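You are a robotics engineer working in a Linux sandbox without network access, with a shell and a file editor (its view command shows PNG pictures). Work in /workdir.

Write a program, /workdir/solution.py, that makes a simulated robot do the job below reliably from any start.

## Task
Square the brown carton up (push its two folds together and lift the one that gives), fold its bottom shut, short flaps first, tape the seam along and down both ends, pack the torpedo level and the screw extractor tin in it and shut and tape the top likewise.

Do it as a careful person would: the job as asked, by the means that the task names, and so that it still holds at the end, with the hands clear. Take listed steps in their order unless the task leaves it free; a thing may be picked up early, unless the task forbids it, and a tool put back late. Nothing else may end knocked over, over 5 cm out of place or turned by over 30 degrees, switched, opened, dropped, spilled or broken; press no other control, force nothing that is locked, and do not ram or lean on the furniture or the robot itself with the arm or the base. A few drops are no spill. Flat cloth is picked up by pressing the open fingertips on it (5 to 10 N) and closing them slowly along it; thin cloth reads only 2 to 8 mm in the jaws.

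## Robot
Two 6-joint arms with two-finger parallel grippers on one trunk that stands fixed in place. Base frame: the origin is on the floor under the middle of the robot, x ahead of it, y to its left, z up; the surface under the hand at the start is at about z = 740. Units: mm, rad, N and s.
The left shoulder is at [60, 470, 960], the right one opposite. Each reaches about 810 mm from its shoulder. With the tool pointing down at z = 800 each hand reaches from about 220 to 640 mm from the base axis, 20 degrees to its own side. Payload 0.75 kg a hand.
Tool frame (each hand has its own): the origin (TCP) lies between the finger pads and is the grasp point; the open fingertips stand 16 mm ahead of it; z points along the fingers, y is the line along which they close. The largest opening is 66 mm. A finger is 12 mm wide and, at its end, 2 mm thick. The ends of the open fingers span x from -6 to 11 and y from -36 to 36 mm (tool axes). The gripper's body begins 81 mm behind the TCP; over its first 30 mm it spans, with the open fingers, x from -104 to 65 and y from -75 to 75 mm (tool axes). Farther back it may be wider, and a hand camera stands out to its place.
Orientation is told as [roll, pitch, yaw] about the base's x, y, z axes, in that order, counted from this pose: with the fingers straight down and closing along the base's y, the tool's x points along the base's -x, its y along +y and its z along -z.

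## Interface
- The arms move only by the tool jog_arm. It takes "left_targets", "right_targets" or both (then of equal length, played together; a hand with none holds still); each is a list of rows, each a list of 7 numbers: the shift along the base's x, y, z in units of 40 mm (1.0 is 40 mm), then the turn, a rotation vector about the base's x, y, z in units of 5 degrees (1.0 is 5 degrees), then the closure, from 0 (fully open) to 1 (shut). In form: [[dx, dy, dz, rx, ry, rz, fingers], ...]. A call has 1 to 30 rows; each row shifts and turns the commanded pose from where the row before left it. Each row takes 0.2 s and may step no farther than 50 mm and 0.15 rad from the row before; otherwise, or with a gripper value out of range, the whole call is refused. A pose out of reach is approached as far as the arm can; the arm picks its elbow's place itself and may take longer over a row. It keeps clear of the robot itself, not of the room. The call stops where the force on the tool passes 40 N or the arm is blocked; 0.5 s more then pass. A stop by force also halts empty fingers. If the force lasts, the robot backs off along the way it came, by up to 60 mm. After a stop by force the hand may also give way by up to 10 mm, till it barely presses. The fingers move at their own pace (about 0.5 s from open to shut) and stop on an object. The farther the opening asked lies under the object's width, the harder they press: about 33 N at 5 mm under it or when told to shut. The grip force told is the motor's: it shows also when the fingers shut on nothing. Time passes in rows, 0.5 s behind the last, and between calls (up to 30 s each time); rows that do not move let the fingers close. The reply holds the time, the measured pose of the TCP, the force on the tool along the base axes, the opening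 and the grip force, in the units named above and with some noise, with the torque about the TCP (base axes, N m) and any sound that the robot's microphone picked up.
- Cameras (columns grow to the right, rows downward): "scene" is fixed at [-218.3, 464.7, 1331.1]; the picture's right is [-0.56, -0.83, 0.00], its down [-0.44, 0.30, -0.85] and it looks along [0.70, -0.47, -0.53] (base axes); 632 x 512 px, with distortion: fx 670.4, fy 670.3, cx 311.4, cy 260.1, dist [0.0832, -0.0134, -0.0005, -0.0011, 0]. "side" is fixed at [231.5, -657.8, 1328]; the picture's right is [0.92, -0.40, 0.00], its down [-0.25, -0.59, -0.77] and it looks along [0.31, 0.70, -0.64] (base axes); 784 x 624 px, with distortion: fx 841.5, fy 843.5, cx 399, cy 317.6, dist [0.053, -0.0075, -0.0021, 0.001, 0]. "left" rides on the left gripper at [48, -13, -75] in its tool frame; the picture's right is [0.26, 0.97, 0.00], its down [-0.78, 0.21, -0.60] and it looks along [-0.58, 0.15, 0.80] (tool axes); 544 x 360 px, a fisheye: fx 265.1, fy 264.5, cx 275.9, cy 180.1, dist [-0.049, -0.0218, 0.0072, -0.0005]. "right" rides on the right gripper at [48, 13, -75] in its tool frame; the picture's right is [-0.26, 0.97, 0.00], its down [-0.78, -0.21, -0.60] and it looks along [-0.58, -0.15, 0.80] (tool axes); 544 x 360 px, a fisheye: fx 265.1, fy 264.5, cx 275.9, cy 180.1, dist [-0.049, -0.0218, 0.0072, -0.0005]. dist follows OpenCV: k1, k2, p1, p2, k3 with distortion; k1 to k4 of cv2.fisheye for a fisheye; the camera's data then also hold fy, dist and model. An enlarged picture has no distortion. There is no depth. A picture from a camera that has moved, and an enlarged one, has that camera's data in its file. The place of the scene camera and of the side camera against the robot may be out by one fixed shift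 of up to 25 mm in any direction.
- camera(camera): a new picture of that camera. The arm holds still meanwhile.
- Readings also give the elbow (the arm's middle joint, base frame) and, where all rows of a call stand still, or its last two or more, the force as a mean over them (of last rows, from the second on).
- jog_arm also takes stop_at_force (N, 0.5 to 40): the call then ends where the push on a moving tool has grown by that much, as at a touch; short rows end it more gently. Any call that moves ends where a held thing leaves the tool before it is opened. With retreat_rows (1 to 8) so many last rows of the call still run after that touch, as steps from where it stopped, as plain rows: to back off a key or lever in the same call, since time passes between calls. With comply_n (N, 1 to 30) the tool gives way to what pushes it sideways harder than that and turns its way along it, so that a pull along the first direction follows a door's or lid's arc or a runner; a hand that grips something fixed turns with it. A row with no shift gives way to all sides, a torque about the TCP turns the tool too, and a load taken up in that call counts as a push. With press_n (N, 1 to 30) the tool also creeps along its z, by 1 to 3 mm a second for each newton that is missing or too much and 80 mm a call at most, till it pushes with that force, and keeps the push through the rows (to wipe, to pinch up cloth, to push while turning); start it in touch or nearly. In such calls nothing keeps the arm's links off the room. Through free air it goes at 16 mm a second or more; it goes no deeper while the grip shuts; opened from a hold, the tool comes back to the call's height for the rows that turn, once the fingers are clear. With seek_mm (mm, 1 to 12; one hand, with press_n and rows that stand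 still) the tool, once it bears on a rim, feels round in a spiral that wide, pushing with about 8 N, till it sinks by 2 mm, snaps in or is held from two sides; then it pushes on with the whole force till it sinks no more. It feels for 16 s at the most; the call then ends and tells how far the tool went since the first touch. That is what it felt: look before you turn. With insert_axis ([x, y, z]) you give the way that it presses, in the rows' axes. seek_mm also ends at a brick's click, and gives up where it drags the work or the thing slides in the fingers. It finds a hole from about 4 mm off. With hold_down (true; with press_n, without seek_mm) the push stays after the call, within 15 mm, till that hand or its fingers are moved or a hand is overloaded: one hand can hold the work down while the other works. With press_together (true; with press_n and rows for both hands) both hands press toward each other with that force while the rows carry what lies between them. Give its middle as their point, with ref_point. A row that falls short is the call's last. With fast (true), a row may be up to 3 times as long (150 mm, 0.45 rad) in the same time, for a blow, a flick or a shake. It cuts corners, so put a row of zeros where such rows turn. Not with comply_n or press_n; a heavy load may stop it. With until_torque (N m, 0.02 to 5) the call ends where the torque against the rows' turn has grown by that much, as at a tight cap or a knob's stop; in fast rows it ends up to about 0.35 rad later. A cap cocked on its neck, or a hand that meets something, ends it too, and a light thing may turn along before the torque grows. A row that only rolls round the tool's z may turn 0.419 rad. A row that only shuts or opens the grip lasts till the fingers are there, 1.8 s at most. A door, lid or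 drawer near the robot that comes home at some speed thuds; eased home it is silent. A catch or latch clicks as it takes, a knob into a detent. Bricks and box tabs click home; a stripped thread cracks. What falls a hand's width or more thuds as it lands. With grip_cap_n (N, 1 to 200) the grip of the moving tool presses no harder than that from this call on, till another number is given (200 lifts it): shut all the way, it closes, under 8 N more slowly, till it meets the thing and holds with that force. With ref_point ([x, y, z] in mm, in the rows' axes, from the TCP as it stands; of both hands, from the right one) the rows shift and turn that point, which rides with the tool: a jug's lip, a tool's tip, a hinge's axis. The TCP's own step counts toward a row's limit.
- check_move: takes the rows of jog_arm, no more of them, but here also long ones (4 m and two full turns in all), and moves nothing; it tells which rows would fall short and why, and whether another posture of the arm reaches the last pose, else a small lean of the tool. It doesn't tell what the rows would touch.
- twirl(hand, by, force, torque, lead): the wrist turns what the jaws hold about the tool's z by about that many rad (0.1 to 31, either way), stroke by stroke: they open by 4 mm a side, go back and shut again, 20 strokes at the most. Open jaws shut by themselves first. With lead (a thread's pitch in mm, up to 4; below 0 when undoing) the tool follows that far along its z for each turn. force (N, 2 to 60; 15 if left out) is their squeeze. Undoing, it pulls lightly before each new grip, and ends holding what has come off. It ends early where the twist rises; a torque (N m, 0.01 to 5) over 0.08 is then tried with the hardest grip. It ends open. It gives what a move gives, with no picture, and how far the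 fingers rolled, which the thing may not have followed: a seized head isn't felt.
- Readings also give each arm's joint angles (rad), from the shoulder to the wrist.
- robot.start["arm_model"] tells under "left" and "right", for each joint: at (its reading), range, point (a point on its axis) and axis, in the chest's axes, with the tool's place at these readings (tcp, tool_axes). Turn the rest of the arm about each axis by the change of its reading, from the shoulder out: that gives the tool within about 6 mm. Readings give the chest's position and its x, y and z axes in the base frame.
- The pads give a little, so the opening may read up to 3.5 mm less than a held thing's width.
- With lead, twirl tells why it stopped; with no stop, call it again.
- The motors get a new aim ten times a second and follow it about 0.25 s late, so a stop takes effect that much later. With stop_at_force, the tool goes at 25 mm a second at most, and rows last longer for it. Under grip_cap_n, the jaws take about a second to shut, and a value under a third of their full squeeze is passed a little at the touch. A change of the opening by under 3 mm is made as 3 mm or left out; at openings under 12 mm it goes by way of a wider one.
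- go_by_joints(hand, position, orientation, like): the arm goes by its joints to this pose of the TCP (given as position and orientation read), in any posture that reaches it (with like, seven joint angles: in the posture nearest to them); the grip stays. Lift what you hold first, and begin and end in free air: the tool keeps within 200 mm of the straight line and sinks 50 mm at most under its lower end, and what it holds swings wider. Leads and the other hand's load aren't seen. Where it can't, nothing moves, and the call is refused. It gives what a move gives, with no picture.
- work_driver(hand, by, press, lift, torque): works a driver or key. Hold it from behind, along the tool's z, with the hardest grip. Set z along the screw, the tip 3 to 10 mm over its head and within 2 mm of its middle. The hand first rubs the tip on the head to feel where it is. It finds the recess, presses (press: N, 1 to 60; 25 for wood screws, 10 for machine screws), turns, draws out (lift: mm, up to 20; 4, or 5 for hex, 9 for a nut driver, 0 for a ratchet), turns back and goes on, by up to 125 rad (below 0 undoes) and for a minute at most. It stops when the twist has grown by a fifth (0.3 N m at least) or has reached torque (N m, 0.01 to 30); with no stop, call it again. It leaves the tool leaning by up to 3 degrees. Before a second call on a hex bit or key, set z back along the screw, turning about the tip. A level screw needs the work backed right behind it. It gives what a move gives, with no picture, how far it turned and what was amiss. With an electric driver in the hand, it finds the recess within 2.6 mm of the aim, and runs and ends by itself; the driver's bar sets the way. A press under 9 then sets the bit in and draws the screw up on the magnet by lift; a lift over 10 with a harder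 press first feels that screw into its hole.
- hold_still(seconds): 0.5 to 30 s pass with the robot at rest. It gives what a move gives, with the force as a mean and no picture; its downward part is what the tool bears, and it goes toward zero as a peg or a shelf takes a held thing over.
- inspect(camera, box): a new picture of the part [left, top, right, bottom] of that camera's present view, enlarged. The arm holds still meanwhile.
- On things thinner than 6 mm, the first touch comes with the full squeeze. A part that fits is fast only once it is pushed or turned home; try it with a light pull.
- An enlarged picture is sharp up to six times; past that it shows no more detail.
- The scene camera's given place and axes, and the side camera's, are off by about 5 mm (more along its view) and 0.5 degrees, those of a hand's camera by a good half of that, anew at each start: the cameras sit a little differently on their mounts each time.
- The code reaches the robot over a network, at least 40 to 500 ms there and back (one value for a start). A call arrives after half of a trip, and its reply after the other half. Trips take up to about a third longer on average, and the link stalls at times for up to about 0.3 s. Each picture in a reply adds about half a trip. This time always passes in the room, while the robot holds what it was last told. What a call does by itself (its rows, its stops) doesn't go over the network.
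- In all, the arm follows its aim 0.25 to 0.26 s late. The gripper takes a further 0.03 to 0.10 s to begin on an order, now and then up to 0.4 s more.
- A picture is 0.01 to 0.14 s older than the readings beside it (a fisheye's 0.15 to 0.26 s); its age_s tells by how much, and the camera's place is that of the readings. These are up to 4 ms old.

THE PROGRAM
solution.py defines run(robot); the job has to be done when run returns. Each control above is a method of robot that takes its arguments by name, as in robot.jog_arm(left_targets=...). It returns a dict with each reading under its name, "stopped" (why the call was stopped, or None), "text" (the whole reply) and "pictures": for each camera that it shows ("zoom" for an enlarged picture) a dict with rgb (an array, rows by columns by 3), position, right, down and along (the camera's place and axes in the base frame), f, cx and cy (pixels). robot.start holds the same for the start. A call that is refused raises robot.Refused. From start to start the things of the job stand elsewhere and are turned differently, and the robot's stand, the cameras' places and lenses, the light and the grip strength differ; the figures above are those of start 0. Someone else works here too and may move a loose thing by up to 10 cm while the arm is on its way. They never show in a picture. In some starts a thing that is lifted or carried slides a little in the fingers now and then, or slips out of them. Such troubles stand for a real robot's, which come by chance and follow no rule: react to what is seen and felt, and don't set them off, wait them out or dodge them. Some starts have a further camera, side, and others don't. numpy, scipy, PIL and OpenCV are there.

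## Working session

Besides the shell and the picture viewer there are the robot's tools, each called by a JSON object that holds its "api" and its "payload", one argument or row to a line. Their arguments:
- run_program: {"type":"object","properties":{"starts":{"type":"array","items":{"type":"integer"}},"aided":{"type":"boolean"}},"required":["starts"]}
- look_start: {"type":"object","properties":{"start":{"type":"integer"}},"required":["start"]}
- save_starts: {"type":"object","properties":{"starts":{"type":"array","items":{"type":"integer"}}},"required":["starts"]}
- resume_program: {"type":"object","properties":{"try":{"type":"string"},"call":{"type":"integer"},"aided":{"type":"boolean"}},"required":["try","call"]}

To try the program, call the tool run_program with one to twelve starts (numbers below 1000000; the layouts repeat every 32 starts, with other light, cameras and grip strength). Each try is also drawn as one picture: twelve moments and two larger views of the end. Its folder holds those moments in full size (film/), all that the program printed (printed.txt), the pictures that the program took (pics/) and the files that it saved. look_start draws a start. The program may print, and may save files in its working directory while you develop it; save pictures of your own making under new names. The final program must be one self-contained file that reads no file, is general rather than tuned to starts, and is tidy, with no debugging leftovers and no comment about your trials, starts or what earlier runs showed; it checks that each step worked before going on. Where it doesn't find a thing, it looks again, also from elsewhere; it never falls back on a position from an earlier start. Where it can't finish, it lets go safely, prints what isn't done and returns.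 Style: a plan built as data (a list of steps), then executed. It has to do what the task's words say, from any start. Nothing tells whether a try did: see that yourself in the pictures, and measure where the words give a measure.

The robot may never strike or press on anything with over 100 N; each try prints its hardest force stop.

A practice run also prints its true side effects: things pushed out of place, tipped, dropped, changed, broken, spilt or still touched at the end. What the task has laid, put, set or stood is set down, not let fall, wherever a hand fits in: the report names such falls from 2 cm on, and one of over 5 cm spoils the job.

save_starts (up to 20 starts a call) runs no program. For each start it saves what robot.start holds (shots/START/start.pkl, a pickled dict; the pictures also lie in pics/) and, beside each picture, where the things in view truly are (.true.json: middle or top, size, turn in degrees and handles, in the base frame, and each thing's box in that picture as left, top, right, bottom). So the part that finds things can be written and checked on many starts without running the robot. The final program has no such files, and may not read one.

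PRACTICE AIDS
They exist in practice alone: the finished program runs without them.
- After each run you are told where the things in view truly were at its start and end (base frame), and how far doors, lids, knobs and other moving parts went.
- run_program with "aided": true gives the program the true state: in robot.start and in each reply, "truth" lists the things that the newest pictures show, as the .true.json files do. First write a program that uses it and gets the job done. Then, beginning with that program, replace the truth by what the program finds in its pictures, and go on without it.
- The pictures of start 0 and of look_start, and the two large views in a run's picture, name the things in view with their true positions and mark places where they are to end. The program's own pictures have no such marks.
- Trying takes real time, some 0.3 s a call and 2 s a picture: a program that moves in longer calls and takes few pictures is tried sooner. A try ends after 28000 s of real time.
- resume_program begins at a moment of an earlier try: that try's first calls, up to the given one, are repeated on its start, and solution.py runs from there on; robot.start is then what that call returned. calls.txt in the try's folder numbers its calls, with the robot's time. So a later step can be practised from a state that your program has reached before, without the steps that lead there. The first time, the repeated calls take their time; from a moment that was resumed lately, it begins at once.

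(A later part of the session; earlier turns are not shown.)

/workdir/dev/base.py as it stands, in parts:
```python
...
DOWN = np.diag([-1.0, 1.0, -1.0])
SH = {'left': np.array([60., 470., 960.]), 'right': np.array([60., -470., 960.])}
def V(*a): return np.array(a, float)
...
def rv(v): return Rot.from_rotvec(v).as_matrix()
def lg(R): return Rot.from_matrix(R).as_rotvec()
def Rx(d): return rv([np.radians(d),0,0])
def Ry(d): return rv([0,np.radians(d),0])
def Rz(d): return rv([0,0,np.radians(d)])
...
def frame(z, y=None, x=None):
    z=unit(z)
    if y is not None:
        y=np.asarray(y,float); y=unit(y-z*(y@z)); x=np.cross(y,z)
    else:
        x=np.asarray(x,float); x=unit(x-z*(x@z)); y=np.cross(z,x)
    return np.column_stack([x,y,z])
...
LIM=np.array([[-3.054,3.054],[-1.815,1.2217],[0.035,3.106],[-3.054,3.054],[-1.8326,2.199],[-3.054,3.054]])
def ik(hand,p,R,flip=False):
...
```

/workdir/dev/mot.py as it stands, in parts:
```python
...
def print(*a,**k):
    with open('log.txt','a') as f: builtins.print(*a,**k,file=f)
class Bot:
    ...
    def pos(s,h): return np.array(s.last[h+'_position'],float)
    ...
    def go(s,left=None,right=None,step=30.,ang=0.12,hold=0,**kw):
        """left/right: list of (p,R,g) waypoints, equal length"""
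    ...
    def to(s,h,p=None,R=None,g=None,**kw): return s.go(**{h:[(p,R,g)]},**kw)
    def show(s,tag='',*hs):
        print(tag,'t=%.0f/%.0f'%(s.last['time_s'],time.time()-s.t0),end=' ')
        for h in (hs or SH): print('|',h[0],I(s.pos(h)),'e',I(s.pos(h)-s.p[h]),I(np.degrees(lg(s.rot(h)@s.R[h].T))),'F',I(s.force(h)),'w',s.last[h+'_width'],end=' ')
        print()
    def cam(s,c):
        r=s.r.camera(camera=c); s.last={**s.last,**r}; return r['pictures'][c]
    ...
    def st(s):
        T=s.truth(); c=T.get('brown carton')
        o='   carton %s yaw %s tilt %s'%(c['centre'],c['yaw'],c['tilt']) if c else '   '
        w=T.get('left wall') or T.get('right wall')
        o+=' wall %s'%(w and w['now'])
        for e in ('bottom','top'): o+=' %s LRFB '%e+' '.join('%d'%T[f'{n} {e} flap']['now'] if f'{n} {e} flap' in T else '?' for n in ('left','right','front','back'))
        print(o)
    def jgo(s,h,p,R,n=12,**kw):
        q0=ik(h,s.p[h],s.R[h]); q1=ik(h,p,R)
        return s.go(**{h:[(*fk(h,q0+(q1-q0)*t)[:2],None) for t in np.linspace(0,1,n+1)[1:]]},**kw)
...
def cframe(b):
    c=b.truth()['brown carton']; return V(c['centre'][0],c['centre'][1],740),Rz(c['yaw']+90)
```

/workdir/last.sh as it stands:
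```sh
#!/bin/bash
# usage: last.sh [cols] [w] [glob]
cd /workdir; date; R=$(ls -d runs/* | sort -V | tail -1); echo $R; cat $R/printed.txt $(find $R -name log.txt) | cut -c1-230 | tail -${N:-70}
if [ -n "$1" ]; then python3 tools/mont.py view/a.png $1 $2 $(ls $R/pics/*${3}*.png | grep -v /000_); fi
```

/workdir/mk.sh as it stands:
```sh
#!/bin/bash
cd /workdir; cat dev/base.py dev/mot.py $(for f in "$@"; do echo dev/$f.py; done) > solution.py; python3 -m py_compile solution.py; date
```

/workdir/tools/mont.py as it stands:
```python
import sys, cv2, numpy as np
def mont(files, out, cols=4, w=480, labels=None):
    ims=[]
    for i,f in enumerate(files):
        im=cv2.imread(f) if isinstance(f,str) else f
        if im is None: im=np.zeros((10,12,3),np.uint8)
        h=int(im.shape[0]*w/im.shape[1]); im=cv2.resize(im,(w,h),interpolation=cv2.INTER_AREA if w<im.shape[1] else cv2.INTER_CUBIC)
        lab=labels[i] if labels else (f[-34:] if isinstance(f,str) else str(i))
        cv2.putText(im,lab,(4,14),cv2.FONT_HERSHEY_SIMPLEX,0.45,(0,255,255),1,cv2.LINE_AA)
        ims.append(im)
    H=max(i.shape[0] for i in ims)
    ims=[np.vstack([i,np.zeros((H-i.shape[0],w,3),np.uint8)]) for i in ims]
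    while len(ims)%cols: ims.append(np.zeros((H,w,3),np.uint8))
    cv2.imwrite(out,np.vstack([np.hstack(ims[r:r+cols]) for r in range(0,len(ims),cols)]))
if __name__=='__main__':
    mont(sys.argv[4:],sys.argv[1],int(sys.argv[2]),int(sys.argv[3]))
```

{"api": "run_program", "payload": {
  "starts": [19],
  "aided": true
}}

```text
start 19: the program ran to its end; ended at 27 s after 16 calls; force stops 0; side effects: none; picture: runs/015_start19/film.png
truly, at the start (base frame, mm): brown carton middle [356.0, -142.0, 742.0], turned -91.0 degrees; torpedo level middle [343.0, 150.0, 759.0], turned -143.0 degrees; brown carton inside top [311.0, -141.0, 828.0], turned -91.0 degrees; screw extractor tin middle [520.0, 143.0, 755.0], turned -100.0 degrees; brown carton left wall middle [357.0, -106.0, 749.0], turned to 2.0 degrees (shut 90.0, open 0.0); brown carton left bottom flap middle [267.0, -105.0, 749.0], turned to 0.0 degrees (shut 90.0, open 0.0); brown carton front bottom flap middle [262.0, -140.0, 742.0], turned to 0.0 degrees (shut 90.0, open 0.0); brown carton left top flap middle [447.0, -108.0, 749.0], turned to 0.0 degrees (shut 90.0, open 0.0); brown carton front top flap middle [450.0, -143.0, 742.0], turned to 0.0 degrees (shut 90.0, open 0.0); brown carton back wall middle [353.0, -311.0, 752.0], turned to 178.0 degrees (shut 90.0, open 0.0); brown carton back bottom flap middle [259.0, -310.0, 752.0], turned to 0.0 degrees (shut 90.0, open 0.0); brown carton back top flap middle [447.0, -313.0, 752.0], turned to 0.0 degrees (shut 90.0, open 0.0); brown carton right wall middle [352.0, -347.0, 745.0], turned to 2.0 degrees (shut 90.0, open 0.0); brown carton right bottom flap middle [263.0, -345.0, 745.0], turned to -0.0 degrees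 (shut 90.0, open 0.0); brown carton right top flap middle [442.0, -348.0, 745.0], turned to -0.0 degrees (shut 90.0, open 0.0)
truly, at the end (base frame, mm): brown carton middle [355.0, -129.0, 742.0], turned -91.0 degrees; torpedo level middle [330.0, 193.0, 759.0], turned -153.0 degrees; brown carton inside top [310.0, -128.0, 828.0], turned -91.0 degrees; screw extractor tin middle [520.0, 143.0, 755.0], turned -100.0 degrees; brown carton left wall middle [355.0, -93.0, 749.0], turned to 2.0 degrees (shut 90.0, open 0.0); brown carton front bottom flap middle [261.0, -128.0, 742.0], turned to 0.0 degrees (shut 90.0, open 0.0); brown carton back wall middle [353.0, -298.0, 752.0], turned to 178.0 degrees (shut 90.0, open 0.0); brown carton front top flap middle [449.0, -130.0, 742.0], turned to 0.0 degrees (shut 90.0, open 0.0); brown carton left bottom flap middle [265.0, -92.0, 749.0], turned to 0.0 degrees (shut 90.0, open 0.0); brown carton left top flap middle [445.0, -94.0, 749.0], turned to 0.0 degrees (shut 90.0, open 0.0); brown carton back bottom flap middle [259.0, -297.0, 752.0], turned to 0.0 degrees (shut 90.0, open 0.0); brown carton back top flap middle [447.0, -299.0, 752.0], turned to 0.0 degrees (shut 90.0, open 0.0); brown carton right wall middle [352.0, -334.0, 745.0], turned to 2.0 degrees (shut 90.0, open 0.0); brown carton right bottom flap middle [263.0, -333.0, 745.0], turned to -0.0 degrees (shut 90.0, open 0.0); brown carton right top flap middle [442.0, -335.0, 745.0], turned to -0.0 degrees (shut 90.0, open 0.0); leaflet middle [717.0, -166.0, 873.0], turned -95.0 degrees
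truly, parts that move: brown carton left wall turns from 90 (shut) to 0 (open) degrees: 2 at the start, 2 to 2 on the way, 2 at the end; brown carton left bottom flap turns from 90 (shut) to 0 (open) degrees: 0 at the start, 0 to 0 on the way, 0 at the end; brown carton front bottom flap turns from 90 (shut) to 0 (open) degrees: 0 at the start, 0 to 0 on the way, 0 at the end; brown carton left top flap turns from 90 (shut) to 0 (open) degrees: 0 at the start, 0 to 0 on the way, 0 at the end; brown carton front top flap turns from 90 (shut) to 0 (open) degrees: 0 at the start, 0 to 0 on the way, 0 at the end; brown carton back wall turns from 90 (shut) to 0 (open) degrees: 178 at the start, 178 to 178 on the way, 178 at the end; brown carton back bottom flap turns from 90 (shut) to 0 (open) degrees: 0 at the start, 0 to 0 on the way, 0 at the end; brown carton back top flap turns from 90 (shut) to 0 (open) degrees: 0 at the start, 0 to 0 on the way, 0 at the end
```

```bash
cd /workdir; ./last.sh 4 400
```

```text
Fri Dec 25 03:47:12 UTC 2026
runs/015_start19
 t=6/7 | l (355 9 756) e (-4 4 8) (-1 0 0) F (-9 14 17) w 0.0 | r (351 -456 766) e (1 0 9) (1 1 0) F (4 0 5) w 66.1 
 t=8/11 | l (358 4 756) e (0 6 8) (-1 0 1) F (-9 15 15) w 0.0 | r (351 -420 764) e (0 -3 7) (1 1 0) F (5 -2 3) w 66.1 
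   carton [356.0, -127.0, 742.0] yaw -91.0 tilt 0 wall 2.0 bottom LRFB 0 0 0 0 top LRFB 0 0 0 0
 t=13/19 | l (360 2 756) e (1 5 8) (-1 0 1) F (-6 11 11) w 0.0 | r (344 -381 858) e (-7 -3 -4) (0 3 0) F (-1 0 -9) w 66.1 
   carton [355.0, -128.0, 742.0] yaw -91.0 tilt 0 wall 2.0 bottom LRFB 0 0 0 0 top LRFB 0 0 0 0
 t=17/26 | l (360 2 756) e (1 5 8) (-1 0 1) F (-4 10 12) w 0.0 | r (350 -284 920) e (-4 -3 3) (0 2 0) F (-9 -5 -4) w 66.1 
   carton [355.0, -128.0, 742.0] yaw -91.0 tilt 0 wall 2.0 bottom LRFB 0 0 0 0 top LRFB 0 0 0 0
 t=19/31 | l (360 2 756) e (1 4 8) (-1 0 1) F (-5 9 12) w 0.0 | r (349 -244 918) e (-5 -4 2) (0 2 0) F (-10 -7 0) w 66.1 
   carton [355.0, -129.0, 742.0] yaw -91.0 tilt 0 wall 2.0 bottom LRFB 0 0 0 0 top LRFB 0 0 0 0
   carton [355.0, -129.0, 742.0] yaw -91.0 tilt 0 wall 2.0 bottom LRFB 0 0 0 0 top LRFB 0 0 0 0
   carton [355.0, -129.0, 742.0] yaw -91.0 tilt 0 wall 2.0 bottom LRFB 0 0 0 0 top LRFB 0 0 0 0
120 t=27/44 | r (351 -180 897) e (-5 -5 3) (0 2 0) F (-9 -8 0) w 66.1 
   carton [355.0, -129.0, 742.0] yaw -91.0 tilt 0 wall 2.0 bottom LRFB 0 0 0 0 top LRFB 0 0 0 0
```

View /workdir/view/a.png

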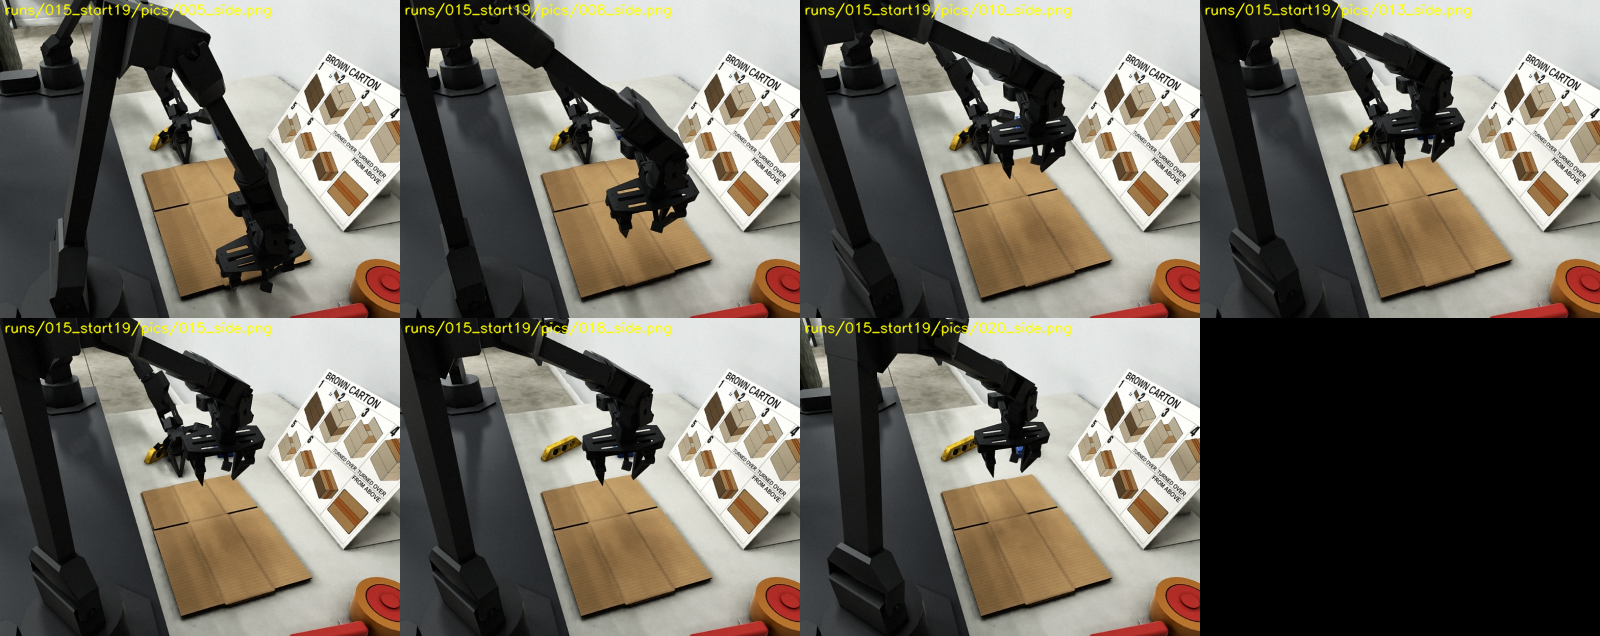

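```bash
cd /workdir; cat > dev/e5.py <<'E'
def run(robot):
    b=Bot(robot)
    O,F=V(356,-142,740),Rz(-1)
    W=lambda x,y,z:O+F@V(x,y,z)
    RL=F@Rx(-47)@DOWN; RR=F@Rx(12)@Rz(90)@DOWN
    tl=lambda p:(p-16*RL[:,2],RL,1)
    tr=lambda p:(p-16*RR[:,2],RR,0)
    b.go(left=[tl(W(0,132,120))],right=[tr(W(0,-310,120))])
    b.go(left=[tl(W(0,132,-3))],right=[tr(W(0,-310,2))],step=15); b.show()
    b.go(left=[tl(W(0,122,-3))],right=[tr(W(0,-280,2))],step=5); b.show()
    for i in range(8):
        lag=(b.p['right']-b.pos('right'))@F[:,1]
        if lag>12: break
        b.to('right',b.p['right']+F[:,1]*max(3,13-lag),step=4); b.show()
    b.cam('side'); b.st()
    yC=(b.pos('right')+16*RR[:,2]-O)@F[:,1]; print('yC',yC)
    O=O+F@V(0,yC+290,0)
    def arc(a,r=158): t=np.radians(a); return W(0,-120-r*np.cos(t),2+r*np.sin(t))
    b.go(right=[tr(arc(a)) for a in range(0,41,5)],step=10); b.show(); b.cam('side'); b.st()
    b.go(right=[tr(arc(a)) for a in range(45,81,5)],step=10); b.show(); b.cam('side'); b.st()
    b.go(right=[tr(arc(a,158)) for a in range(85,96,5)],step=10); b.show(); b.cam('side'); b.st()
    b.to('left',b.p['left']+V(0,15,15),step=8); b.cam('side'); b.st()
    b.to('left',b.p['left']+V(0,100,100)); b.to('left',b.p['left']+V(-50,150,150)); b.cam('side'); b.st()
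    for amax in (120,):
        b.go(right=[tr(arc(a,158)) for a in range(100,amax+1,5)],step=10); b.show(amax,'right'); b.cam('side'); b.st()
E
./mk.sh e5
```

```text
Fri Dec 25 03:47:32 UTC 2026
```

{"api": "run_program", "payload": {
  "starts": [19],
  "aided": true
}}

```text
start 19: the program ran to its end; ended at 29 s after 19 calls; force stops 0; side effects: pa carton right is still touched; picture: runs/016_start19/film.png
truly, at the start (base frame, mm): brown carton middle [356.0, -142.0, 742.0], turned -91.0 degrees; torpedo level middle [343.0, 150.0, 759.0], turned -143.0 degrees; brown carton inside top [311.0, -141.0, 828.0], turned -91.0 degrees; screw extractor tin middle [520.0, 143.0, 755.0], turned -100.0 degrees; brown carton left wall middle [357.0, -106.0, 749.0], turned to 2.0 degrees (shut 90.0, open 0.0); brown carton left bottom flap middle [267.0, -105.0, 749.0], turned to 0.0 degrees (shut 90.0, open 0.0); brown carton front bottom flap middle [262.0, -140.0, 742.0], turned to 0.0 degrees (shut 90.0, open 0.0); brown carton left top flap middle [447.0, -108.0, 749.0], turned to 0.0 degrees (shut 90.0, open 0.0); brown carton front top flap middle [450.0, -143.0, 742.0], turned to 0.0 degrees (shut 90.0, open 0.0); brown carton back wall middle [353.0, -311.0, 752.0], turned to 178.0 degrees (shut 90.0, open 0.0); brown carton back bottom flap middle [259.0, -310.0, 752.0], turned to 0.0 degrees (shut 90.0, open 0.0); brown carton back top flap middle [447.0, -313.0, 752.0], turned to 0.0 degrees (shut 90.0, open 0.0); brown carton right wall middle [352.0, -347.0, 745.0], turned to 2.0 degrees (shut 90.0, open 0.0); brown carton right bottom flap middle [263.0, -345.0, 745.0], turned to -0.0 degrees (shut 90.0, open 0.0);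 brown carton right top flap middle [442.0, -348.0, 745.0], turned to -0.0 degrees (shut 90.0, open 0.0)
truly, at the end (base frame, mm): brown carton middle [351.0, -140.0, 742.0], turned -93.0 degrees; torpedo level middle [337.0, 166.0, 759.0], turned -148.0 degrees; brown carton inside top [306.0, -138.0, 828.0], turned -93.0 degrees; screw extractor tin middle [520.0, 143.0, 755.0], turned -100.0 degrees; brown carton right wall middle [347.0, -214.0, 816.0], turned to 123.4 degrees (shut 90.0, open 0.0); brown carton right top flap middle [437.0, -218.0, 815.0], turned to -0.0 degrees (shut 90.0, open 0.0); brown carton back wall middle [355.0, -46.0, 887.0], turned to 56.6 degrees (shut 90.0, open 0.0); brown carton right bottom flap middle [257.0, -210.0, 815.0], turned to 0.0 degrees (shut 90.0, open 0.0); brown carton back top flap middle [449.0, -50.0, 887.0], turned to 0.0 degrees (shut 90.0, open 0.0); brown carton back bottom flap middle [261.0, -42.0, 887.0], turned to 0.0 degrees (shut 90.0, open 0.0); brown carton front top flap middle [444.0, -144.0, 742.0], turned to 0.1 degrees (shut 90.0, open 0.0); brown carton front bottom flap middle [257.0, -135.0, 742.0], turned to 0.4 degrees (shut 90.0, open 0.0); brown carton left wall middle [358.0, 29.0, 814.0], turned to 123.4 degrees (shut 90.0, open 0.0); brown carton left top flap middle [448.0, 24.0, 814.0], turned to 0.0 degrees (shut 90.0, open 0.0); brown carton left bottom flap middle [269.0, 33.0, 814.0], turned to 0.0 degrees (shut 90.0, open 0.0); leaflet middle [717.0, -166.0, 873.0], turned -95.0 degrees
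truly, parts that move: brown carton left wall turns from 90 (shut) to 0 (open) degrees: 2 at the start, 2 to 123.4 on the way, 123.4 at the end; brown carton left bottom flap turns from 90 (shut) to 0 (open) degrees: 0 at the start, 0 to 0 on the way, 0 at the end; brown carton front bottom flap turns from 90 (shut) to 0 (open) degrees: 0 at the start, 0 to 0.4 on the way, 0.4 at the end; brown carton left top flap turns from 90 (shut) to 0 (open) degrees: 0 at the start, 0 to 0 on the way, 0 at the end; brown carton front top flap turns from 90 (shut) to 0 (open) degrees: 0 at the start, 0 to 0.1 on the way, 0.1 at the end; brown carton back wall turns from 90 (shut) to 0 (open) degrees: 178 at the start, 56.6 to 178 on the way, 56.6 at the end; brown carton back bottom flap turns from 90 (shut) to 0 (open) degrees: 0 at the start, 0 to 0 on the way, 0 at the end; brown carton back top flap turns from 90 (shut) to 0 (open) degrees: 0 at the start, 0 to 0 on the way, 0 at the end
```

```bash
cd /workdir; ./last.sh 4 400
```

```text
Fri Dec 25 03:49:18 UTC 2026
runs/016_start19
 t=6/6 | l (355 5 756) e (-4 3 8) (-1 0 0) F (-9 14 16) w 0.0 | r (351 -456 766) e (1 0 9) (1 1 0) F (4 0 5) w 66.1 
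 t=8/8 | l (360 -3 756) e (1 6 8) (-1 0 1) F (-8 14 14) w 0.0 | r (351 -427 764) e (0 -1 7) (1 1 0) F (5 -1 3) w 66.1 
 t=9/10 | l (364 0 756) e (6 8 8) (-1 0 1) F (-6 17 13) w 0.0 | r (352 -423 764) e (1 -9 6) (0 1 0) F (0 -14 4) w 66.1 
 t=10/12 | l (364 0 756) e (6 8 8) (-1 0 1) F (-5 17 15) w 0.0 | r (353 -423 764) e (2 -13 6) (0 1 0) F (0 -21 7) w 66.1 
   carton [356.0, -131.0, 742.0] yaw -91.0 tilt 0 wall 2.0 bottom LRFB 0 0 0 0 top LRFB 0 0 0 0
yC -277.5794972543705
 t=14/20 | l (365 0 756) e (7 8 8) (-1 -1 1) F (-6 18 15) w 0.0 | r (352 -391 861) e (0 -17 1) (-1 2 -1) F (-4 -21 6) w 66.1 
   carton [355.0, -131.0, 742.0] yaw -92.0 tilt 0 wall 37.7 bottom LRFB 0 0 0 0 top LRFB 0 0 0 0
 t=18/29 | l (365 0 756) e (7 8 8) (-1 -1 1) F (-5 18 14) w 0.0 | r (356 -285 925) e (2 -5 12) (1 0 -1) F (-7 -8 8) w 65.8 
   carton [356.0, -131.0, 743.0] yaw -92.0 tilt 1 wall 82.1 bottom LRFB 0 0 0 0 top LRFB 0 0 0 0
 t=20/34 | l (365 0 756) e (7 8 8) (-1 -1 1) F (-4 16 14) w 0.0 | r (356 -243 926) e (1 -4 11) (1 1 0) F (-7 -9 9) w 66.1 
   carton [355.0, -132.0, 743.0] yaw -92.0 tilt 1 wall 96.8 bottom LRFB 0 0 0 0 top LRFB 0 0 0 0
   carton [355.0, -132.0, 742.0] yaw -92.0 tilt 0 wall 96.4 bottom LRFB 0 0 0 0 top LRFB 0 0 0 0
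   carton [355.0, -132.0, 742.0] yaw -92.0 tilt 0 wall 96.9 bottom LRFB 0 0 0 0 top LRFB 0 0 0 0
120 t=29/52 | r (353 -176 901) e (-3 -2 7) (1 1 0) F (-8 -7 4) w 66.1 
   carton [351.0, -140.0, 742.0] yaw -93.0 tilt 0 wall 123.4 bottom LRFB 0 0 0 0 top LRFB 0 0 0 0
```

```bash
cd /workdir; cat > dev/e6.py <<'E'
def run(robot):
    b=Bot(robot); b.cam('side')
    O,F=cframe(b)
    W=lambda x,y,z:O+F@V(x,y,z)
    RR=Rz(-1)@Rx(12)@Rz(90)@DOWN
    b.R['right']=RR; b.p['right']=b.pos('right')+V(3,2,-7); b.g['left']=1
    B=b.p['right']+16*RR[:,2]-F@V(0,79,136.8)
    def arc(a,r=158): t=np.radians(a); return (B+F@V(0,-r*np.cos(t),r*np.sin(t))-16*RR[:,2],RR,0)
    def cyc(a0,amax,aend):
        b.go(right=[arc(a) for a in range(a0,amax+1,5)],step=10); b.show(amax,'right'); b.cam('side'); b.st()
        b.go(right=[arc(a,162) for a in range(amax,aend-1,-5)],step=10); b.show(aend,'right'); b.cam('side'); b.st()
        b.go(right=[arc(aend-5,175),arc(aend-15,200)],step=6); b.cam('side'); b.st()
    cyc(120,145,90)
    robot.hold_still(seconds=20); b.cam('side'); b.st()
E
./mk.sh e6
```

```text
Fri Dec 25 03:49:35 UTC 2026
```

{"api": "resume_program", "payload": {
  "try": "016_start19",
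  "call": 19,
  "aided": true
}}

```text
start 19: the program ran to its end; ended at 62 s after 9 calls; force stops 0; side effects: none; picture: runs/017_start19/film.png
truly, at the start (base frame, mm): brown carton middle [356.0, -142.0, 742.0], turned -91.0 degrees; torpedo level middle [343.0, 150.0, 759.0], turned -143.0 degrees; brown carton inside top [311.0, -141.0, 828.0], turned -91.0 degrees; screw extractor tin middle [520.0, 143.0, 755.0], turned -100.0 degrees; brown carton left wall middle [357.0, -106.0, 749.0], turned to 2.0 degrees (shut 90.0, open 0.0); brown carton left bottom flap middle [267.0, -105.0, 749.0], turned to 0.0 degrees (shut 90.0, open 0.0); brown carton front bottom flap middle [262.0, -140.0, 742.0], turned to 0.0 degrees (shut 90.0, open 0.0); brown carton left top flap middle [447.0, -108.0, 749.0], turned to 0.0 degrees (shut 90.0, open 0.0); brown carton front top flap middle [450.0, -143.0, 742.0], turned to 0.0 degrees (shut 90.0, open 0.0); brown carton back wall middle [353.0, -311.0, 752.0], turned to 178.0 degrees (shut 90.0, open 0.0); brown carton back bottom flap middle [259.0, -310.0, 752.0], turned to 0.0 degrees (shut 90.0, open 0.0); brown carton back top flap middle [447.0, -313.0, 752.0], turned to 0.0 degrees (shut 90.0, open 0.0); brown carton right wall middle [352.0, -347.0, 745.0], turned to 2.0 degrees (shut 90.0, open 0.0); brown carton right bottom flap middle [263.0, -345.0, 745.0], turned to -0.0 degrees (shut 90.0, open 0.0); brown carton right top flap middle [442.0, -348.0, 745.0], turned to -0.0 degrees (shut 90.0, open 0.0)
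truly, at the end (base frame, mm): brown carton middle [361.0, -110.0, 742.0], turned -92.0 degrees; torpedo level middle [337.0, 166.0, 759.0], turned -148.0 degrees; brown carton inside top [317.0, -109.0, 828.0], turned -92.0 degrees; screw extractor tin middle [520.0, 143.0, 755.0], turned -100.0 degrees; brown carton right wall middle [357.0, -240.0, 828.0], turned to 84.2 degrees (shut 90.0, open 0.0); brown carton right bottom flap middle [268.0, -238.0, 828.0], turned to 0.0 degrees (shut 90.0, open 0.0); brown carton right top flap middle [447.0, -243.0, 828.0], turned to -0.0 degrees (shut 90.0, open 0.0); brown carton back wall middle [361.0, -127.0, 915.0], turned to 95.8 degrees (shut 90.0, open 0.0); brown carton back bottom flap middle [267.0, -124.0, 915.0], turned to 0.0 degrees (shut 90.0, open 0.0); brown carton back top flap middle [454.0, -129.0, 915.0], turned to 0.0 degrees (shut 90.0, open 0.0); brown carton front bottom flap middle [267.0, -107.0, 742.0], turned to 0.4 degrees (shut 90.0, open 0.0); brown carton front top flap middle [455.0, -113.0, 742.0], turned to 0.1 degrees (shut 90.0, open 0.0); brown carton left bottom flap middle [274.0, 6.0, 828.0], turned to 0.0 degrees (shut 90.0, open 0.0); brown carton left wall middle [364.0, 3.0, 828.0], turned to 84.2 degrees (shut 90.0, open 0.0); brown carton left top flap middle [454.0, 1.0, 828.0], turned to 0.0 degrees (shut 90.0, open 0.0); red tape gun middle [518.0, -537.0, 769.0], turned -8.0 degrees
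truly, parts that move: brown carton left wall turns from 90 (shut) to 0 (open) degrees: 2 at the start, 2 to 135 on the way, 84.2 at the end; brown carton left bottom flap turns from 90 (shut) to 0 (open) degrees: 0 at the start, 0 to 0 on the way, 0 at the end; brown carton front bottom flap turns from 90 (shut) to 0 (open) degrees: 0 at the start, 0 to 0.4 on the way, 0.4 at the end; brown carton left top flap turns from 90 (shut) to 0 (open) degrees: 0 at the start, 0 to 0 on the way, 0 at the end; brown carton front top flap turns from 90 (shut) to 0 (open) degrees: 0 at the start, 0 to 0.1 on the way, 0.1 at the end; brown carton back wall turns from 90 (shut) to 0 (open) degrees: 178 at the start, 45 to 178 on the way, 95.8 at the end; brown carton back bottom flap turns from 90 (shut) to 0 (open) degrees: 0 at the start, 0 to 0 on the way, 0 at the end; brown carton back top flap turns from 90 (shut) to 0 (open) degrees: 0 at the start, 0 to 0 on the way, 0 at the end
```

```bash
cd /workdir; ./last.sh 4 400
```

```text
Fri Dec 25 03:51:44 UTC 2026
runs/017_start19
145 t=32/5 | r (363 -125 875) e (5 -2 27) (2 -1 0) F (-11 -16 26) w 66.1 
   carton [361.0, -113.0, 742.0] yaw -92.0 tilt 0 wall 135.0 bottom LRFB 0 0 0 0 top LRFB 0 0 0 0
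90 t=38/14 | r (350 -252 916) e (-1 1 -3) (0 2 0) F (11 8 -2) w 66.1 
   carton [361.0, -110.0, 742.0] yaw -92.0 tilt 0 wall 87.0 bottom LRFB 0 0 0 0 top LRFB 0 0 0 0
   carton [361.0, -110.0, 742.0] yaw -92.0 tilt 0 wall 84.2 bottom LRFB 0 0 0 0 top LRFB 0 0 0 0
   carton [361.0, -110.0, 742.0] yaw -92.0 tilt 0 wall 84.2 bottom LRFB 0 0 0 0 top LRFB 0 0 0 0
```

View /workdir/view/a.png

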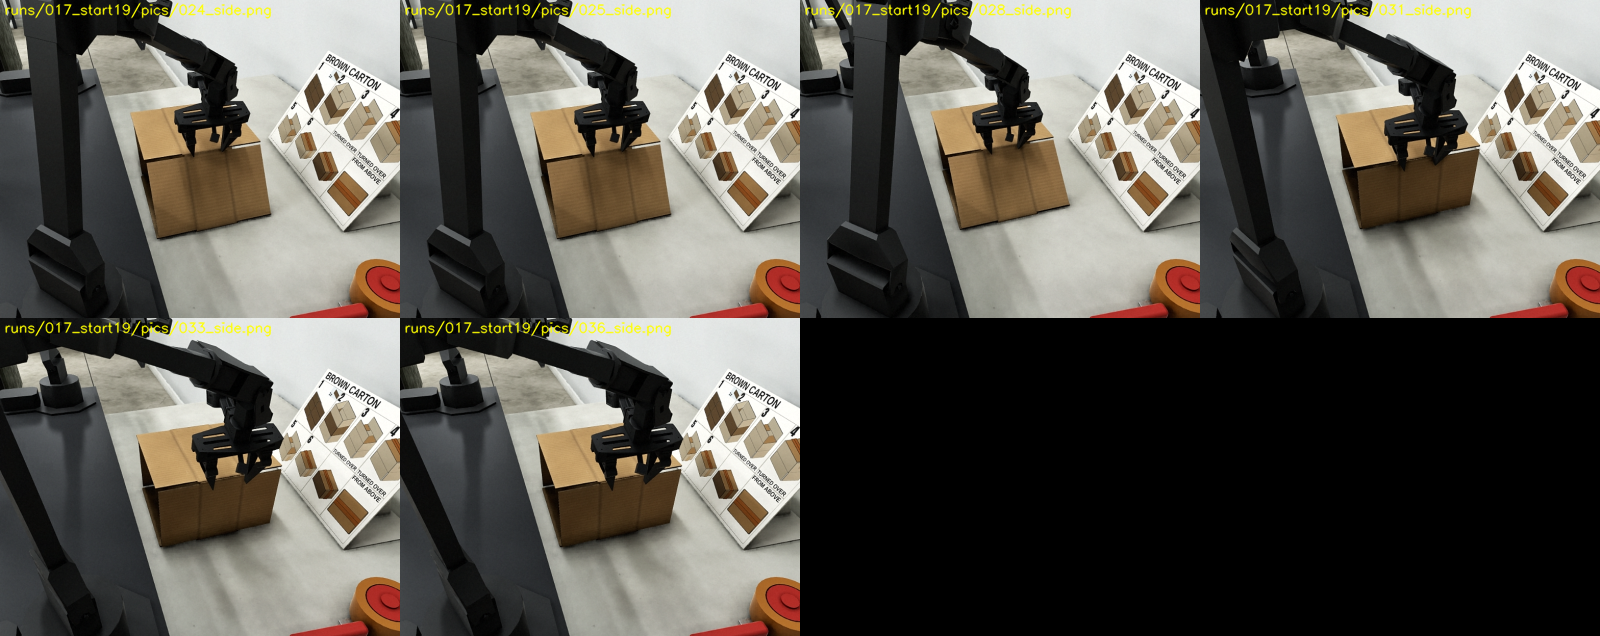

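```bash
cd /workdir; cat >> dev/mot.py <<'E'
def turn(b,C0,F0,C1,F1,lift,delta=28,phi=45,sq=13,look=None):
    """C0 grip centre, F0 yaw frame; rotates by +90 deg about F0 y"""
    def pose(h,C,F,a,gap):
        s=1 if h=='left' else -1
        M=F@Ry(a); d=M@V(np.sin(np.radians(phi)),0,-np.cos(np.radians(phi))); n=s*M[:,1]
        z=-n*np.cos(np.radians(delta))+d*np.sin(np.radians(delta))
        R=frame(z,x=d)
        return (C+n*(123.5+gap)-16*z,R,0)
    def both(L,**kw): b.go(**{h:[pose(h,*l) for l in L] for h in SH},**kw)
    for h in SH: b.jgo(h,*pose(h,C0+V(0,0,130),F0,0,60)[:2]); 
    both([(C0,F0,0,30)]); b.show('beside'); look and look()
    both([(C0,F0,0,-sq)],step=8); b.show('squeeze'); look and look()
    up0=V(C0[0],C0[1],lift); up1=V(C1[0],C1[1],lift)
    both([(up0,F0,0,-sq)],step=15); b.show('up'); look and look()
    both([(up0+(up1-up0)*t,rv(lg(F1@F0.T)*t)@F0,90*t,-sq) for t in np.linspace(0,1,16)[1:]]); b.show('turned'); look and look()
    both([(C1,F1,90,-sq)],step=8); b.show('down'); look and look()
    both([(C1,F1,90,30)],step=8); both([(C1+V(0,0,150),F1,90,80)]); look and look()
E
cat > dev/e6.py <<'E'
def run(robot):
    b=Bot(robot); b.cam('side')
    O,F=cframe(b)
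    b.g['left']=0
    b.to('right',b.p['right']+V(0,-80,80))
    def look(): b.cam('side'); b.st()
    turn(b,O+V(0,-9,88),F,V(420,-130,872),np.eye(3),935,look=look)
E
./mk.sh e6
```

```text
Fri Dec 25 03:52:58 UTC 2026
```

{"api": "resume_program", "payload": {
  "try": "017_start19",
  "call": 28,
  "aided": true
}}

```text
start 19: the program ran to its end; ended at 99 s after 19 calls; force stops 0; side effects: none; picture: runs/018_start19/film.png
truly, at the start (base frame, mm): brown carton middle [356.0, -142.0, 742.0], turned -91.0 degrees; torpedo level middle [343.0, 150.0, 759.0], turned -143.0 degrees; brown carton inside top [311.0, -141.0, 828.0], turned -91.0 degrees; screw extractor tin middle [520.0, 143.0, 755.0], turned -100.0 degrees; brown carton left wall middle [357.0, -106.0, 749.0], turned to 2.0 degrees (shut 90.0, open 0.0); brown carton left bottom flap middle [267.0, -105.0, 749.0], turned to 0.0 degrees (shut 90.0, open 0.0); brown carton front bottom flap middle [262.0, -140.0, 742.0], turned to 0.0 degrees (shut 90.0, open 0.0); brown carton left top flap middle [447.0, -108.0, 749.0], turned to 0.0 degrees (shut 90.0, open 0.0); brown carton front top flap middle [450.0, -143.0, 742.0], turned to 0.0 degrees (shut 90.0, open 0.0); brown carton back wall middle [353.0, -311.0, 752.0], turned to 178.0 degrees (shut 90.0, open 0.0); brown carton back bottom flap middle [259.0, -310.0, 752.0], turned to 0.0 degrees (shut 90.0, open 0.0); brown carton back top flap middle [447.0, -313.0, 752.0], turned to 0.0 degrees (shut 90.0, open 0.0); brown carton right wall middle [352.0, -347.0, 745.0], turned to 2.0 degrees (shut 90.0, open 0.0); brown carton right bottom flap middle [263.0, -345.0, 745.0], turned to -0.0 degrees (shut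 90.0, open 0.0); brown carton right top flap middle [442.0, -348.0, 745.0], turned to -0.0 degrees (shut 90.0, open 0.0)
truly, at the end (base frame, mm): brown carton middle [373.0, -93.0, 742.0], turned -84.0 degrees; torpedo level middle [337.0, 166.0, 759.0], turned -148.0 degrees; screw extractor tin middle [520.0, 143.0, 755.0], turned -100.0 degrees; brown carton left wall middle [362.0, 8.0, 827.0], turned to 76.7 degrees (shut 90.0, open 0.0); brown carton right wall middle [387.0, -234.0, 826.0], turned to 76.7 degrees (shut 90.0, open 0.0); brown carton right bottom flap middle [297.0, -243.0, 826.0], turned to 0.0 degrees (shut 90.0, open 0.0); brown carton left top flap middle [452.0, 18.0, 827.0], turned to 0.0 degrees (shut 90.0, open 0.0); brown carton left bottom flap middle [273.0, -1.0, 827.0], turned to 0.0 degrees (shut 90.0, open 0.0); brown carton right top flap middle [476.0, -225.0, 826.0], turned to -0.0 degrees (shut 90.0, open 0.0); brown carton back wall middle [377.0, -132.0, 911.0], turned to 103.3 degrees (shut 90.0, open 0.0); brown carton back bottom flap middle [283.0, -142.0, 911.0], turned to 0.0 degrees (shut 90.0, open 0.0); brown carton back top flap middle [470.0, -123.0, 911.0], turned to 0.0 degrees (shut 90.0, open 0.0); brown carton front top flap middle [466.0, -84.0, 742.0], turned to 0.1 degrees (shut 90.0, open 0.0); brown carton front bottom flap middle [279.0, -103.0, 742.0], turned to 0.4 degrees (shut 90.0, open 0.0); red tape gun middle [518.0, -537.0, 769.0], turned -8.0 degrees; leaflet middle [717.0, -166.0, 873.0], turned -95.0 degrees
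truly, parts that move: brown carton left wall turns from 90 (shut) to 0 (open) degrees: 2 at the start, 2 to 135 on the way, 76.7 at the end; brown carton left bottom flap turns from 90 (shut) to 0 (open) degrees: 0 at the start, 0 to 0 on the way, 0 at the end; brown carton front bottom flap turns from 90 (shut) to 0 (open) degrees: 0 at the start, 0 to 0.4 on the way, 0.4 at the end; brown carton left top flap turns from 90 (shut) to 0 (open) degrees: 0 at the start, 0 to 0 on the way, 0 at the end; brown carton front top flap turns from 90 (shut) to 0 (open) degrees: 0 at the start, 0 to 0.1 on the way, 0.1 at the end; brown carton back wall turns from 90 (shut) to 0 (open) degrees: 178 at the start, 45 to 178 on the way, 103.3 at the end; brown carton back bottom flap turns from 90 (shut) to 0 (open) degrees: 0 at the start, 0 to 0 on the way, 0 at the end; brown carton back top flap turns from 90 (shut) to 0 (open) degrees: 0 at the start, 0 to 0 on the way, 0 at the end
```

```bash
cd /workdir; ./last.sh 4 400
```

```text
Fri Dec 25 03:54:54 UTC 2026
runs/018_start19
beside t=86/24 | l (360 54 836) e (-2 5 2) (1 0 -1) F (-6 5 6) w 66.1 | r (347 -288 840) e (-3 -1 7) (1 0 0) F (-5 -2 8) w 66.1 
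   carton [361.0, -110.0, 742.0] yaw -92.0 tilt 0 wall 84.2 bottom LRFB 0 0 0 0 top LRFB 0 0 ? 0
squeeze t=88/28 | l (362 13 834) e (2 7 0) (1 0 0) F (-6 11 7) w 66.1 | r (352 -247 840) e (1 -4 7) (1 0 -1) F (-7 -7 7) w 66.1 
   carton [371.0, -111.0, 763.0] yaw -86.0 tilt 10 wall 69.7 bottom LRFB 0 0 0 0 top LRFB 0 0 ? 0
up t=91/32 | l (359 10 921) e (-1 4 -19) (2 1 -1) F (0 3 -7) w 66.1 | r (350 -245 936) e (-2 -1 -4) (1 1 -1) F (-2 -3 -10) w 66.1 
   carton [369.0, -101.0, 769.0] yaw -86.0 tilt 13 wall 69.0 bottom LRFB 0 0 0 0 top LRFB 0 0 0 0
   TEXT ['left hand out of reach, approached as far as the arm can: row 2 (row 2: joint 6 at its end (1 is at the shoulder); short by 6.0 mm and 0.105 rad)', 'right hand out of reach, approached as far as the arm can: row 2 (row 2
turned t=92/37 | l (360 8 924) e (-65 13 -17) (-1 -83 -3) F (-2 3 -6) w 66.1 | r (355 -245 939) e (-71 10 -1) (-1 -83 -2) F (-5 0 -4) w 66.1 
   carton [367.0, -99.0, 771.0] yaw -87.0 tilt 14 wall 66.9 bottom LRFB 0 0 0 0 top LRFB 0 0 0 0
down t=95/41 | l (364 5 881) e (-61 11 4) (-2 -84 -2) F (1 0 5) w 66.1 | r (360 -245 886) e (-66 10 8) (-1 -84 -3) F (5 0 5) w 66.1 
   carton [377.0, -96.0, 769.0] yaw -82.0 tilt 13 wall 62.5 bottom LRFB 0 0 0 0 top LRFB 0 0 ? 0
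   TEXT ['right hand out of reach, approached as far as the arm can: row 3 (row 3: joint 6 at its end (1 is at the shoulder); short by 15.0 mm and 0.0 rad)']
   carton [373.0, -93.0, 742.0] yaw -84.0 tilt 0 wall 76.7 bottom LRFB 0 0 0 0 top LRFB 0 0 ? 0
```

View /workdir/view/a.png

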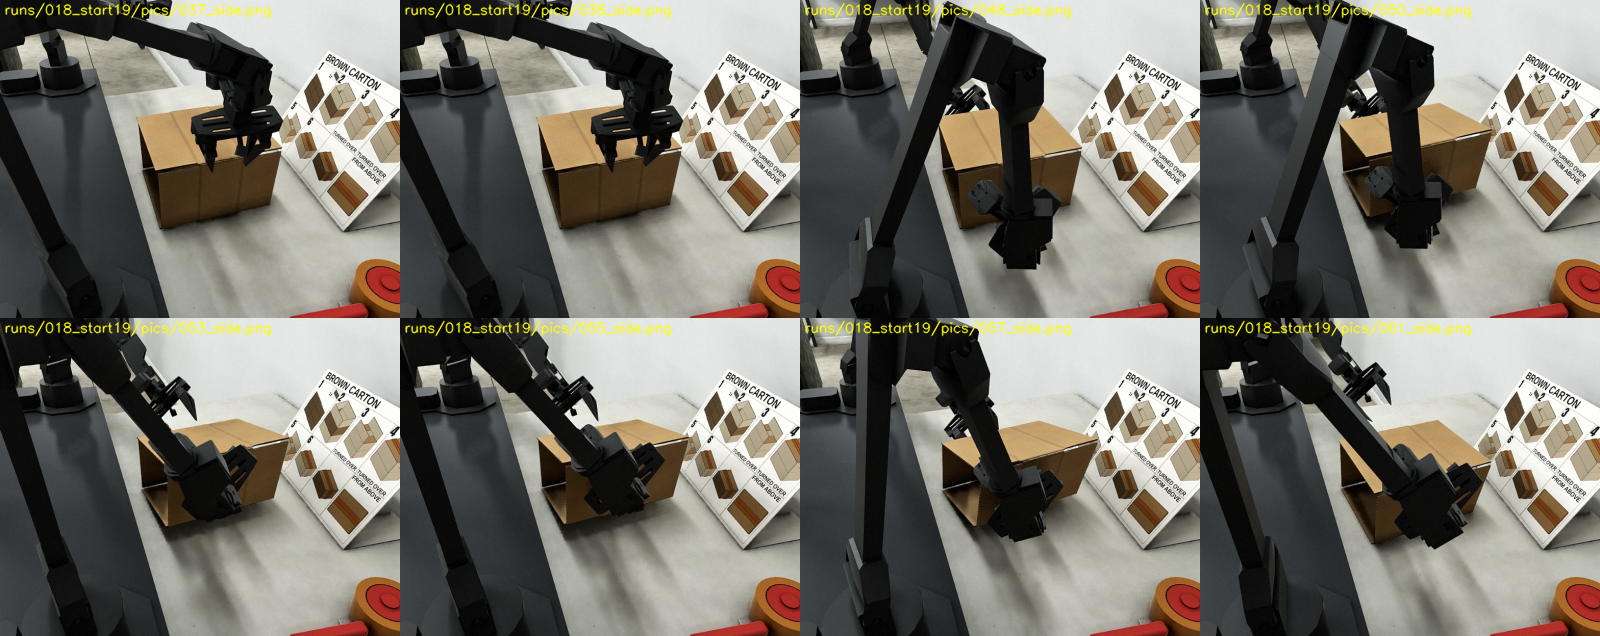

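```bash
cd /workdir; cat >> dev/base.py <<'E'
def margin(hand,p,R):
    q=ik(hand,p,R)
    if q is None: return -9
    return np.minimum(q-LIM[:,0],LIM[:,1]-q).min()
E
cat > /tmp/t.py <<'E'
exec(open('/workdir/dev/base.py').read())
for h,s in (('left',1),('right',-1)):
  for C in (V(360,-120,870),V(430,-130,930)):
    for delta in (0,):
      o=[]
      for a in range(-180,181,45):
        n=V(0,s,0); R=frame(-n,x=Ry(a)@V(0,0,-1)); q=ik(h,C+n*140,R)
        o.append('%d:%d'%(a,np.degrees(q[5])))
      print(h,C,np.degrees(q[:5]).round(),' '.join(o))
E
python3 /tmp/t.py
```

```text
left [ 360. -120.  870.] [ 40.  44. 108. 126.  73.] -180:22 -135:67 -90:112 -45:157 0:-157 45:-112 90:-67 135:-22 180:22
left [ 430. -130.  930.] [ 35.  41.  94. 117.  66.] -180:38 -135:83 -90:128 -45:173 0:-141 45:-96 90:-51 135:-6 180:38
right [ 360. -120.  870.] [  2.  37. 129.  92.  90.] -180:13 -135:58 -90:103 -45:148 0:-166 45:-121 90:-76 135:-31 180:13
right [ 430. -130.  930.] [  0.  32. 116.  90.  90.] -180:32 -135:77 -90:122 -45:167 0:-147 45:-102 90:-57 135:-12 180:32
```

```bash
cd /workdir; cat > dev/e6.py <<'E'
def run(robot):
    b=Bot(robot); b.cam('side')
    O,F=cframe(b)
    b.g['left']=0
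    b.to('right',b.p['right']+V(0,-80,80))
    def look(): b.cam('side'); b.st()
    def pose(h,C,F,a,gap):
        s=1 if h=='left' else -1
        M=F@Ry(a); n=s*M[:,1]
        return (C+n*(123.5+gap+16),frame(-n,x=-M[:,0]),0)
    def both(L,**kw): b.go(**{h:[pose(h,*l) for l in L] for h in SH},**kw)
    C0=O+F@V(0,-12,115)
    for h in SH: b.jgo(h,*pose(h,C0+V(0,0,130),F,0,50)[:2]); 
    both([(C0,F,0,25)]); b.show('beside'); look()
    for gap in (0,-5,-10,-15):
        both([(C0,F,0,gap)],step=5); b.show(gap); look()
    for dz in (15,30,50,100):
        both([(C0+V(0,0,dz),F,0,gap)],step=8); b.show(dz); look()
    robot.hold_still(seconds=5); look()
    up0=C0+V(0,0,100); up1=V(420+27,-130,930); F1=np.eye(3)
    both([(up0+(up1-up0)*t,rv(lg(F1@F.T)*t)@F,90*t,gap) for t in np.linspace(0,1,16)[1:]]); b.show('turned'); look()
    C1=V(447,-130,872)
    both([(C1,F1,90,gap)],step=8); b.show('down'); look()
    both([(C1,F1,90,30)],step=8); both([(C1+V(0,0,150),F1,90,80)]); look()
E
./mk.sh e6
```

```text
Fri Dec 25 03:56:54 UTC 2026
```

{"api": "resume_program", "payload": {
  "try": "017_start19",
  "call": 28,
  "aided": true
}}

```text
start 19: the program ran to its end; ended at 103 s after 31 calls; force stops 0; side effects: none; picture: runs/019_start19/film.png
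truly, at the start (base frame, mm): brown carton middle [356.0, -142.0, 742.0], turned -91.0 degrees; torpedo level middle [343.0, 150.0, 759.0], turned -143.0 degrees; brown carton inside top [311.0, -141.0, 828.0], turned -91.0 degrees; screw extractor tin middle [520.0, 143.0, 755.0], turned -100.0 degrees; brown carton left wall middle [357.0, -106.0, 749.0], turned to 2.0 degrees (shut 90.0, open 0.0); brown carton left bottom flap middle [267.0, -105.0, 749.0], turned to 0.0 degrees (shut 90.0, open 0.0); brown carton front bottom flap middle [262.0, -140.0, 742.0], turned to 0.0 degrees (shut 90.0, open 0.0); brown carton left top flap middle [447.0, -108.0, 749.0], turned to 0.0 degrees (shut 90.0, open 0.0); brown carton front top flap middle [450.0, -143.0, 742.0], turned to 0.0 degrees (shut 90.0, open 0.0); brown carton back wall middle [353.0, -311.0, 752.0], turned to 178.0 degrees (shut 90.0, open 0.0); brown carton back bottom flap middle [259.0, -310.0, 752.0], turned to 0.0 degrees (shut 90.0, open 0.0); brown carton back top flap middle [447.0, -313.0, 752.0], turned to 0.0 degrees (shut 90.0, open 0.0); brown carton right wall middle [352.0, -347.0, 745.0], turned to 2.0 degrees (shut 90.0, open 0.0); brown carton right bottom flap middle [263.0, -345.0, 745.0], turned to -0.0 degrees (shut 90.0, open 0.0); brown carton right top flap middle [442.0, -348.0, 745.0], turned to -0.0 degrees (shut 90.0, open 0.0)
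truly, at the end (base frame, mm): brown carton middle [342.0, -134.0, 876.0], turned -91.0 degrees; torpedo level middle [337.0, 166.0, 759.0], turned -148.0 degrees; brown carton inside top [429.0, -136.0, 921.0], turned -91.0 degrees; screw extractor tin middle [520.0, 143.0, 755.0], turned -100.0 degrees; brown carton left bottom flap middle [432.0, -11.0, 966.0], turned to 0.0 degrees (shut 90.0, open 0.0); brown carton right bottom flap middle [426.0, -255.0, 966.0], turned to 0.0 degrees (shut 90.0, open 0.0); brown carton left wall middle [432.0, -11.0, 876.0], turned to 92.0 degrees (shut 90.0, open 0.0); brown carton right wall middle [427.0, -255.0, 876.0], turned to 92.0 degrees (shut 90.0, open 0.0); brown carton back bottom flap middle [516.0, -132.0, 970.0], turned to 0.0 degrees (shut 90.0, open 0.0); brown carton left top flap middle [432.0, -11.0, 787.0], turned to 0.0 degrees (shut 90.0, open 0.0); brown carton front bottom flap middle [343.0, -134.0, 970.0], turned to 0.4 degrees (shut 90.0, open 0.0); brown carton right top flap middle [426.0, -255.0, 787.0], turned to -0.0 degrees (shut 90.0, open 0.0); brown carton back wall middle [516.0, -132.0, 876.0], turned to 88.0 degrees (shut 90.0, open 0.0); brown carton back top flap middle [516.0, -132.0, 783.0], turned to 0.3 degrees (shut 90.0, open 0.0); red tape gun middle [518.0, -537.0, 769.0], turned -8.0 degrees; brown carton front top flap middle [343.0, -134.0, 783.0], turned to 0.9 degrees (shut 90.0, open 0.0)
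truly, parts that move: brown carton left wall turns from 90 (shut) to 0 (open) degrees: 2 at the start, 2 to 93.4 on the way, 92 at the end; brown carton left bottom flap turns from 90 (shut) to 0 (open) degrees: 0 at the start, 0 to 0 on the way, 0 at the end; brown carton front bottom flap turns from 90 (shut) to 0 (open) degrees: 0 at the start, 0 to 0.4 on the way, 0.4 at the end; brown carton left top flap turns from 90 (shut) to 0 (open) degrees: 0 at the start, 0 to 0 on the way, 0 at the end; brown carton front top flap turns from 90 (shut) to 0 (open) degrees: 0 at the start, 0 to 0.9 on the way, 0.9 at the end; brown carton back wall turns from 90 (shut) to 0 (open) degrees: 178 at the start, 86.6 to 178 on the way, 88 at the end; brown carton back bottom flap turns from 90 (shut) to 0 (open) degrees: 0 at the start, 0 to 0 on the way, 0 at the end; brown carton back top flap turns from 90 (shut) to 0 (open) degrees: 0 at the start, 0 to 1.1 on the way, 0.3 at the end
```

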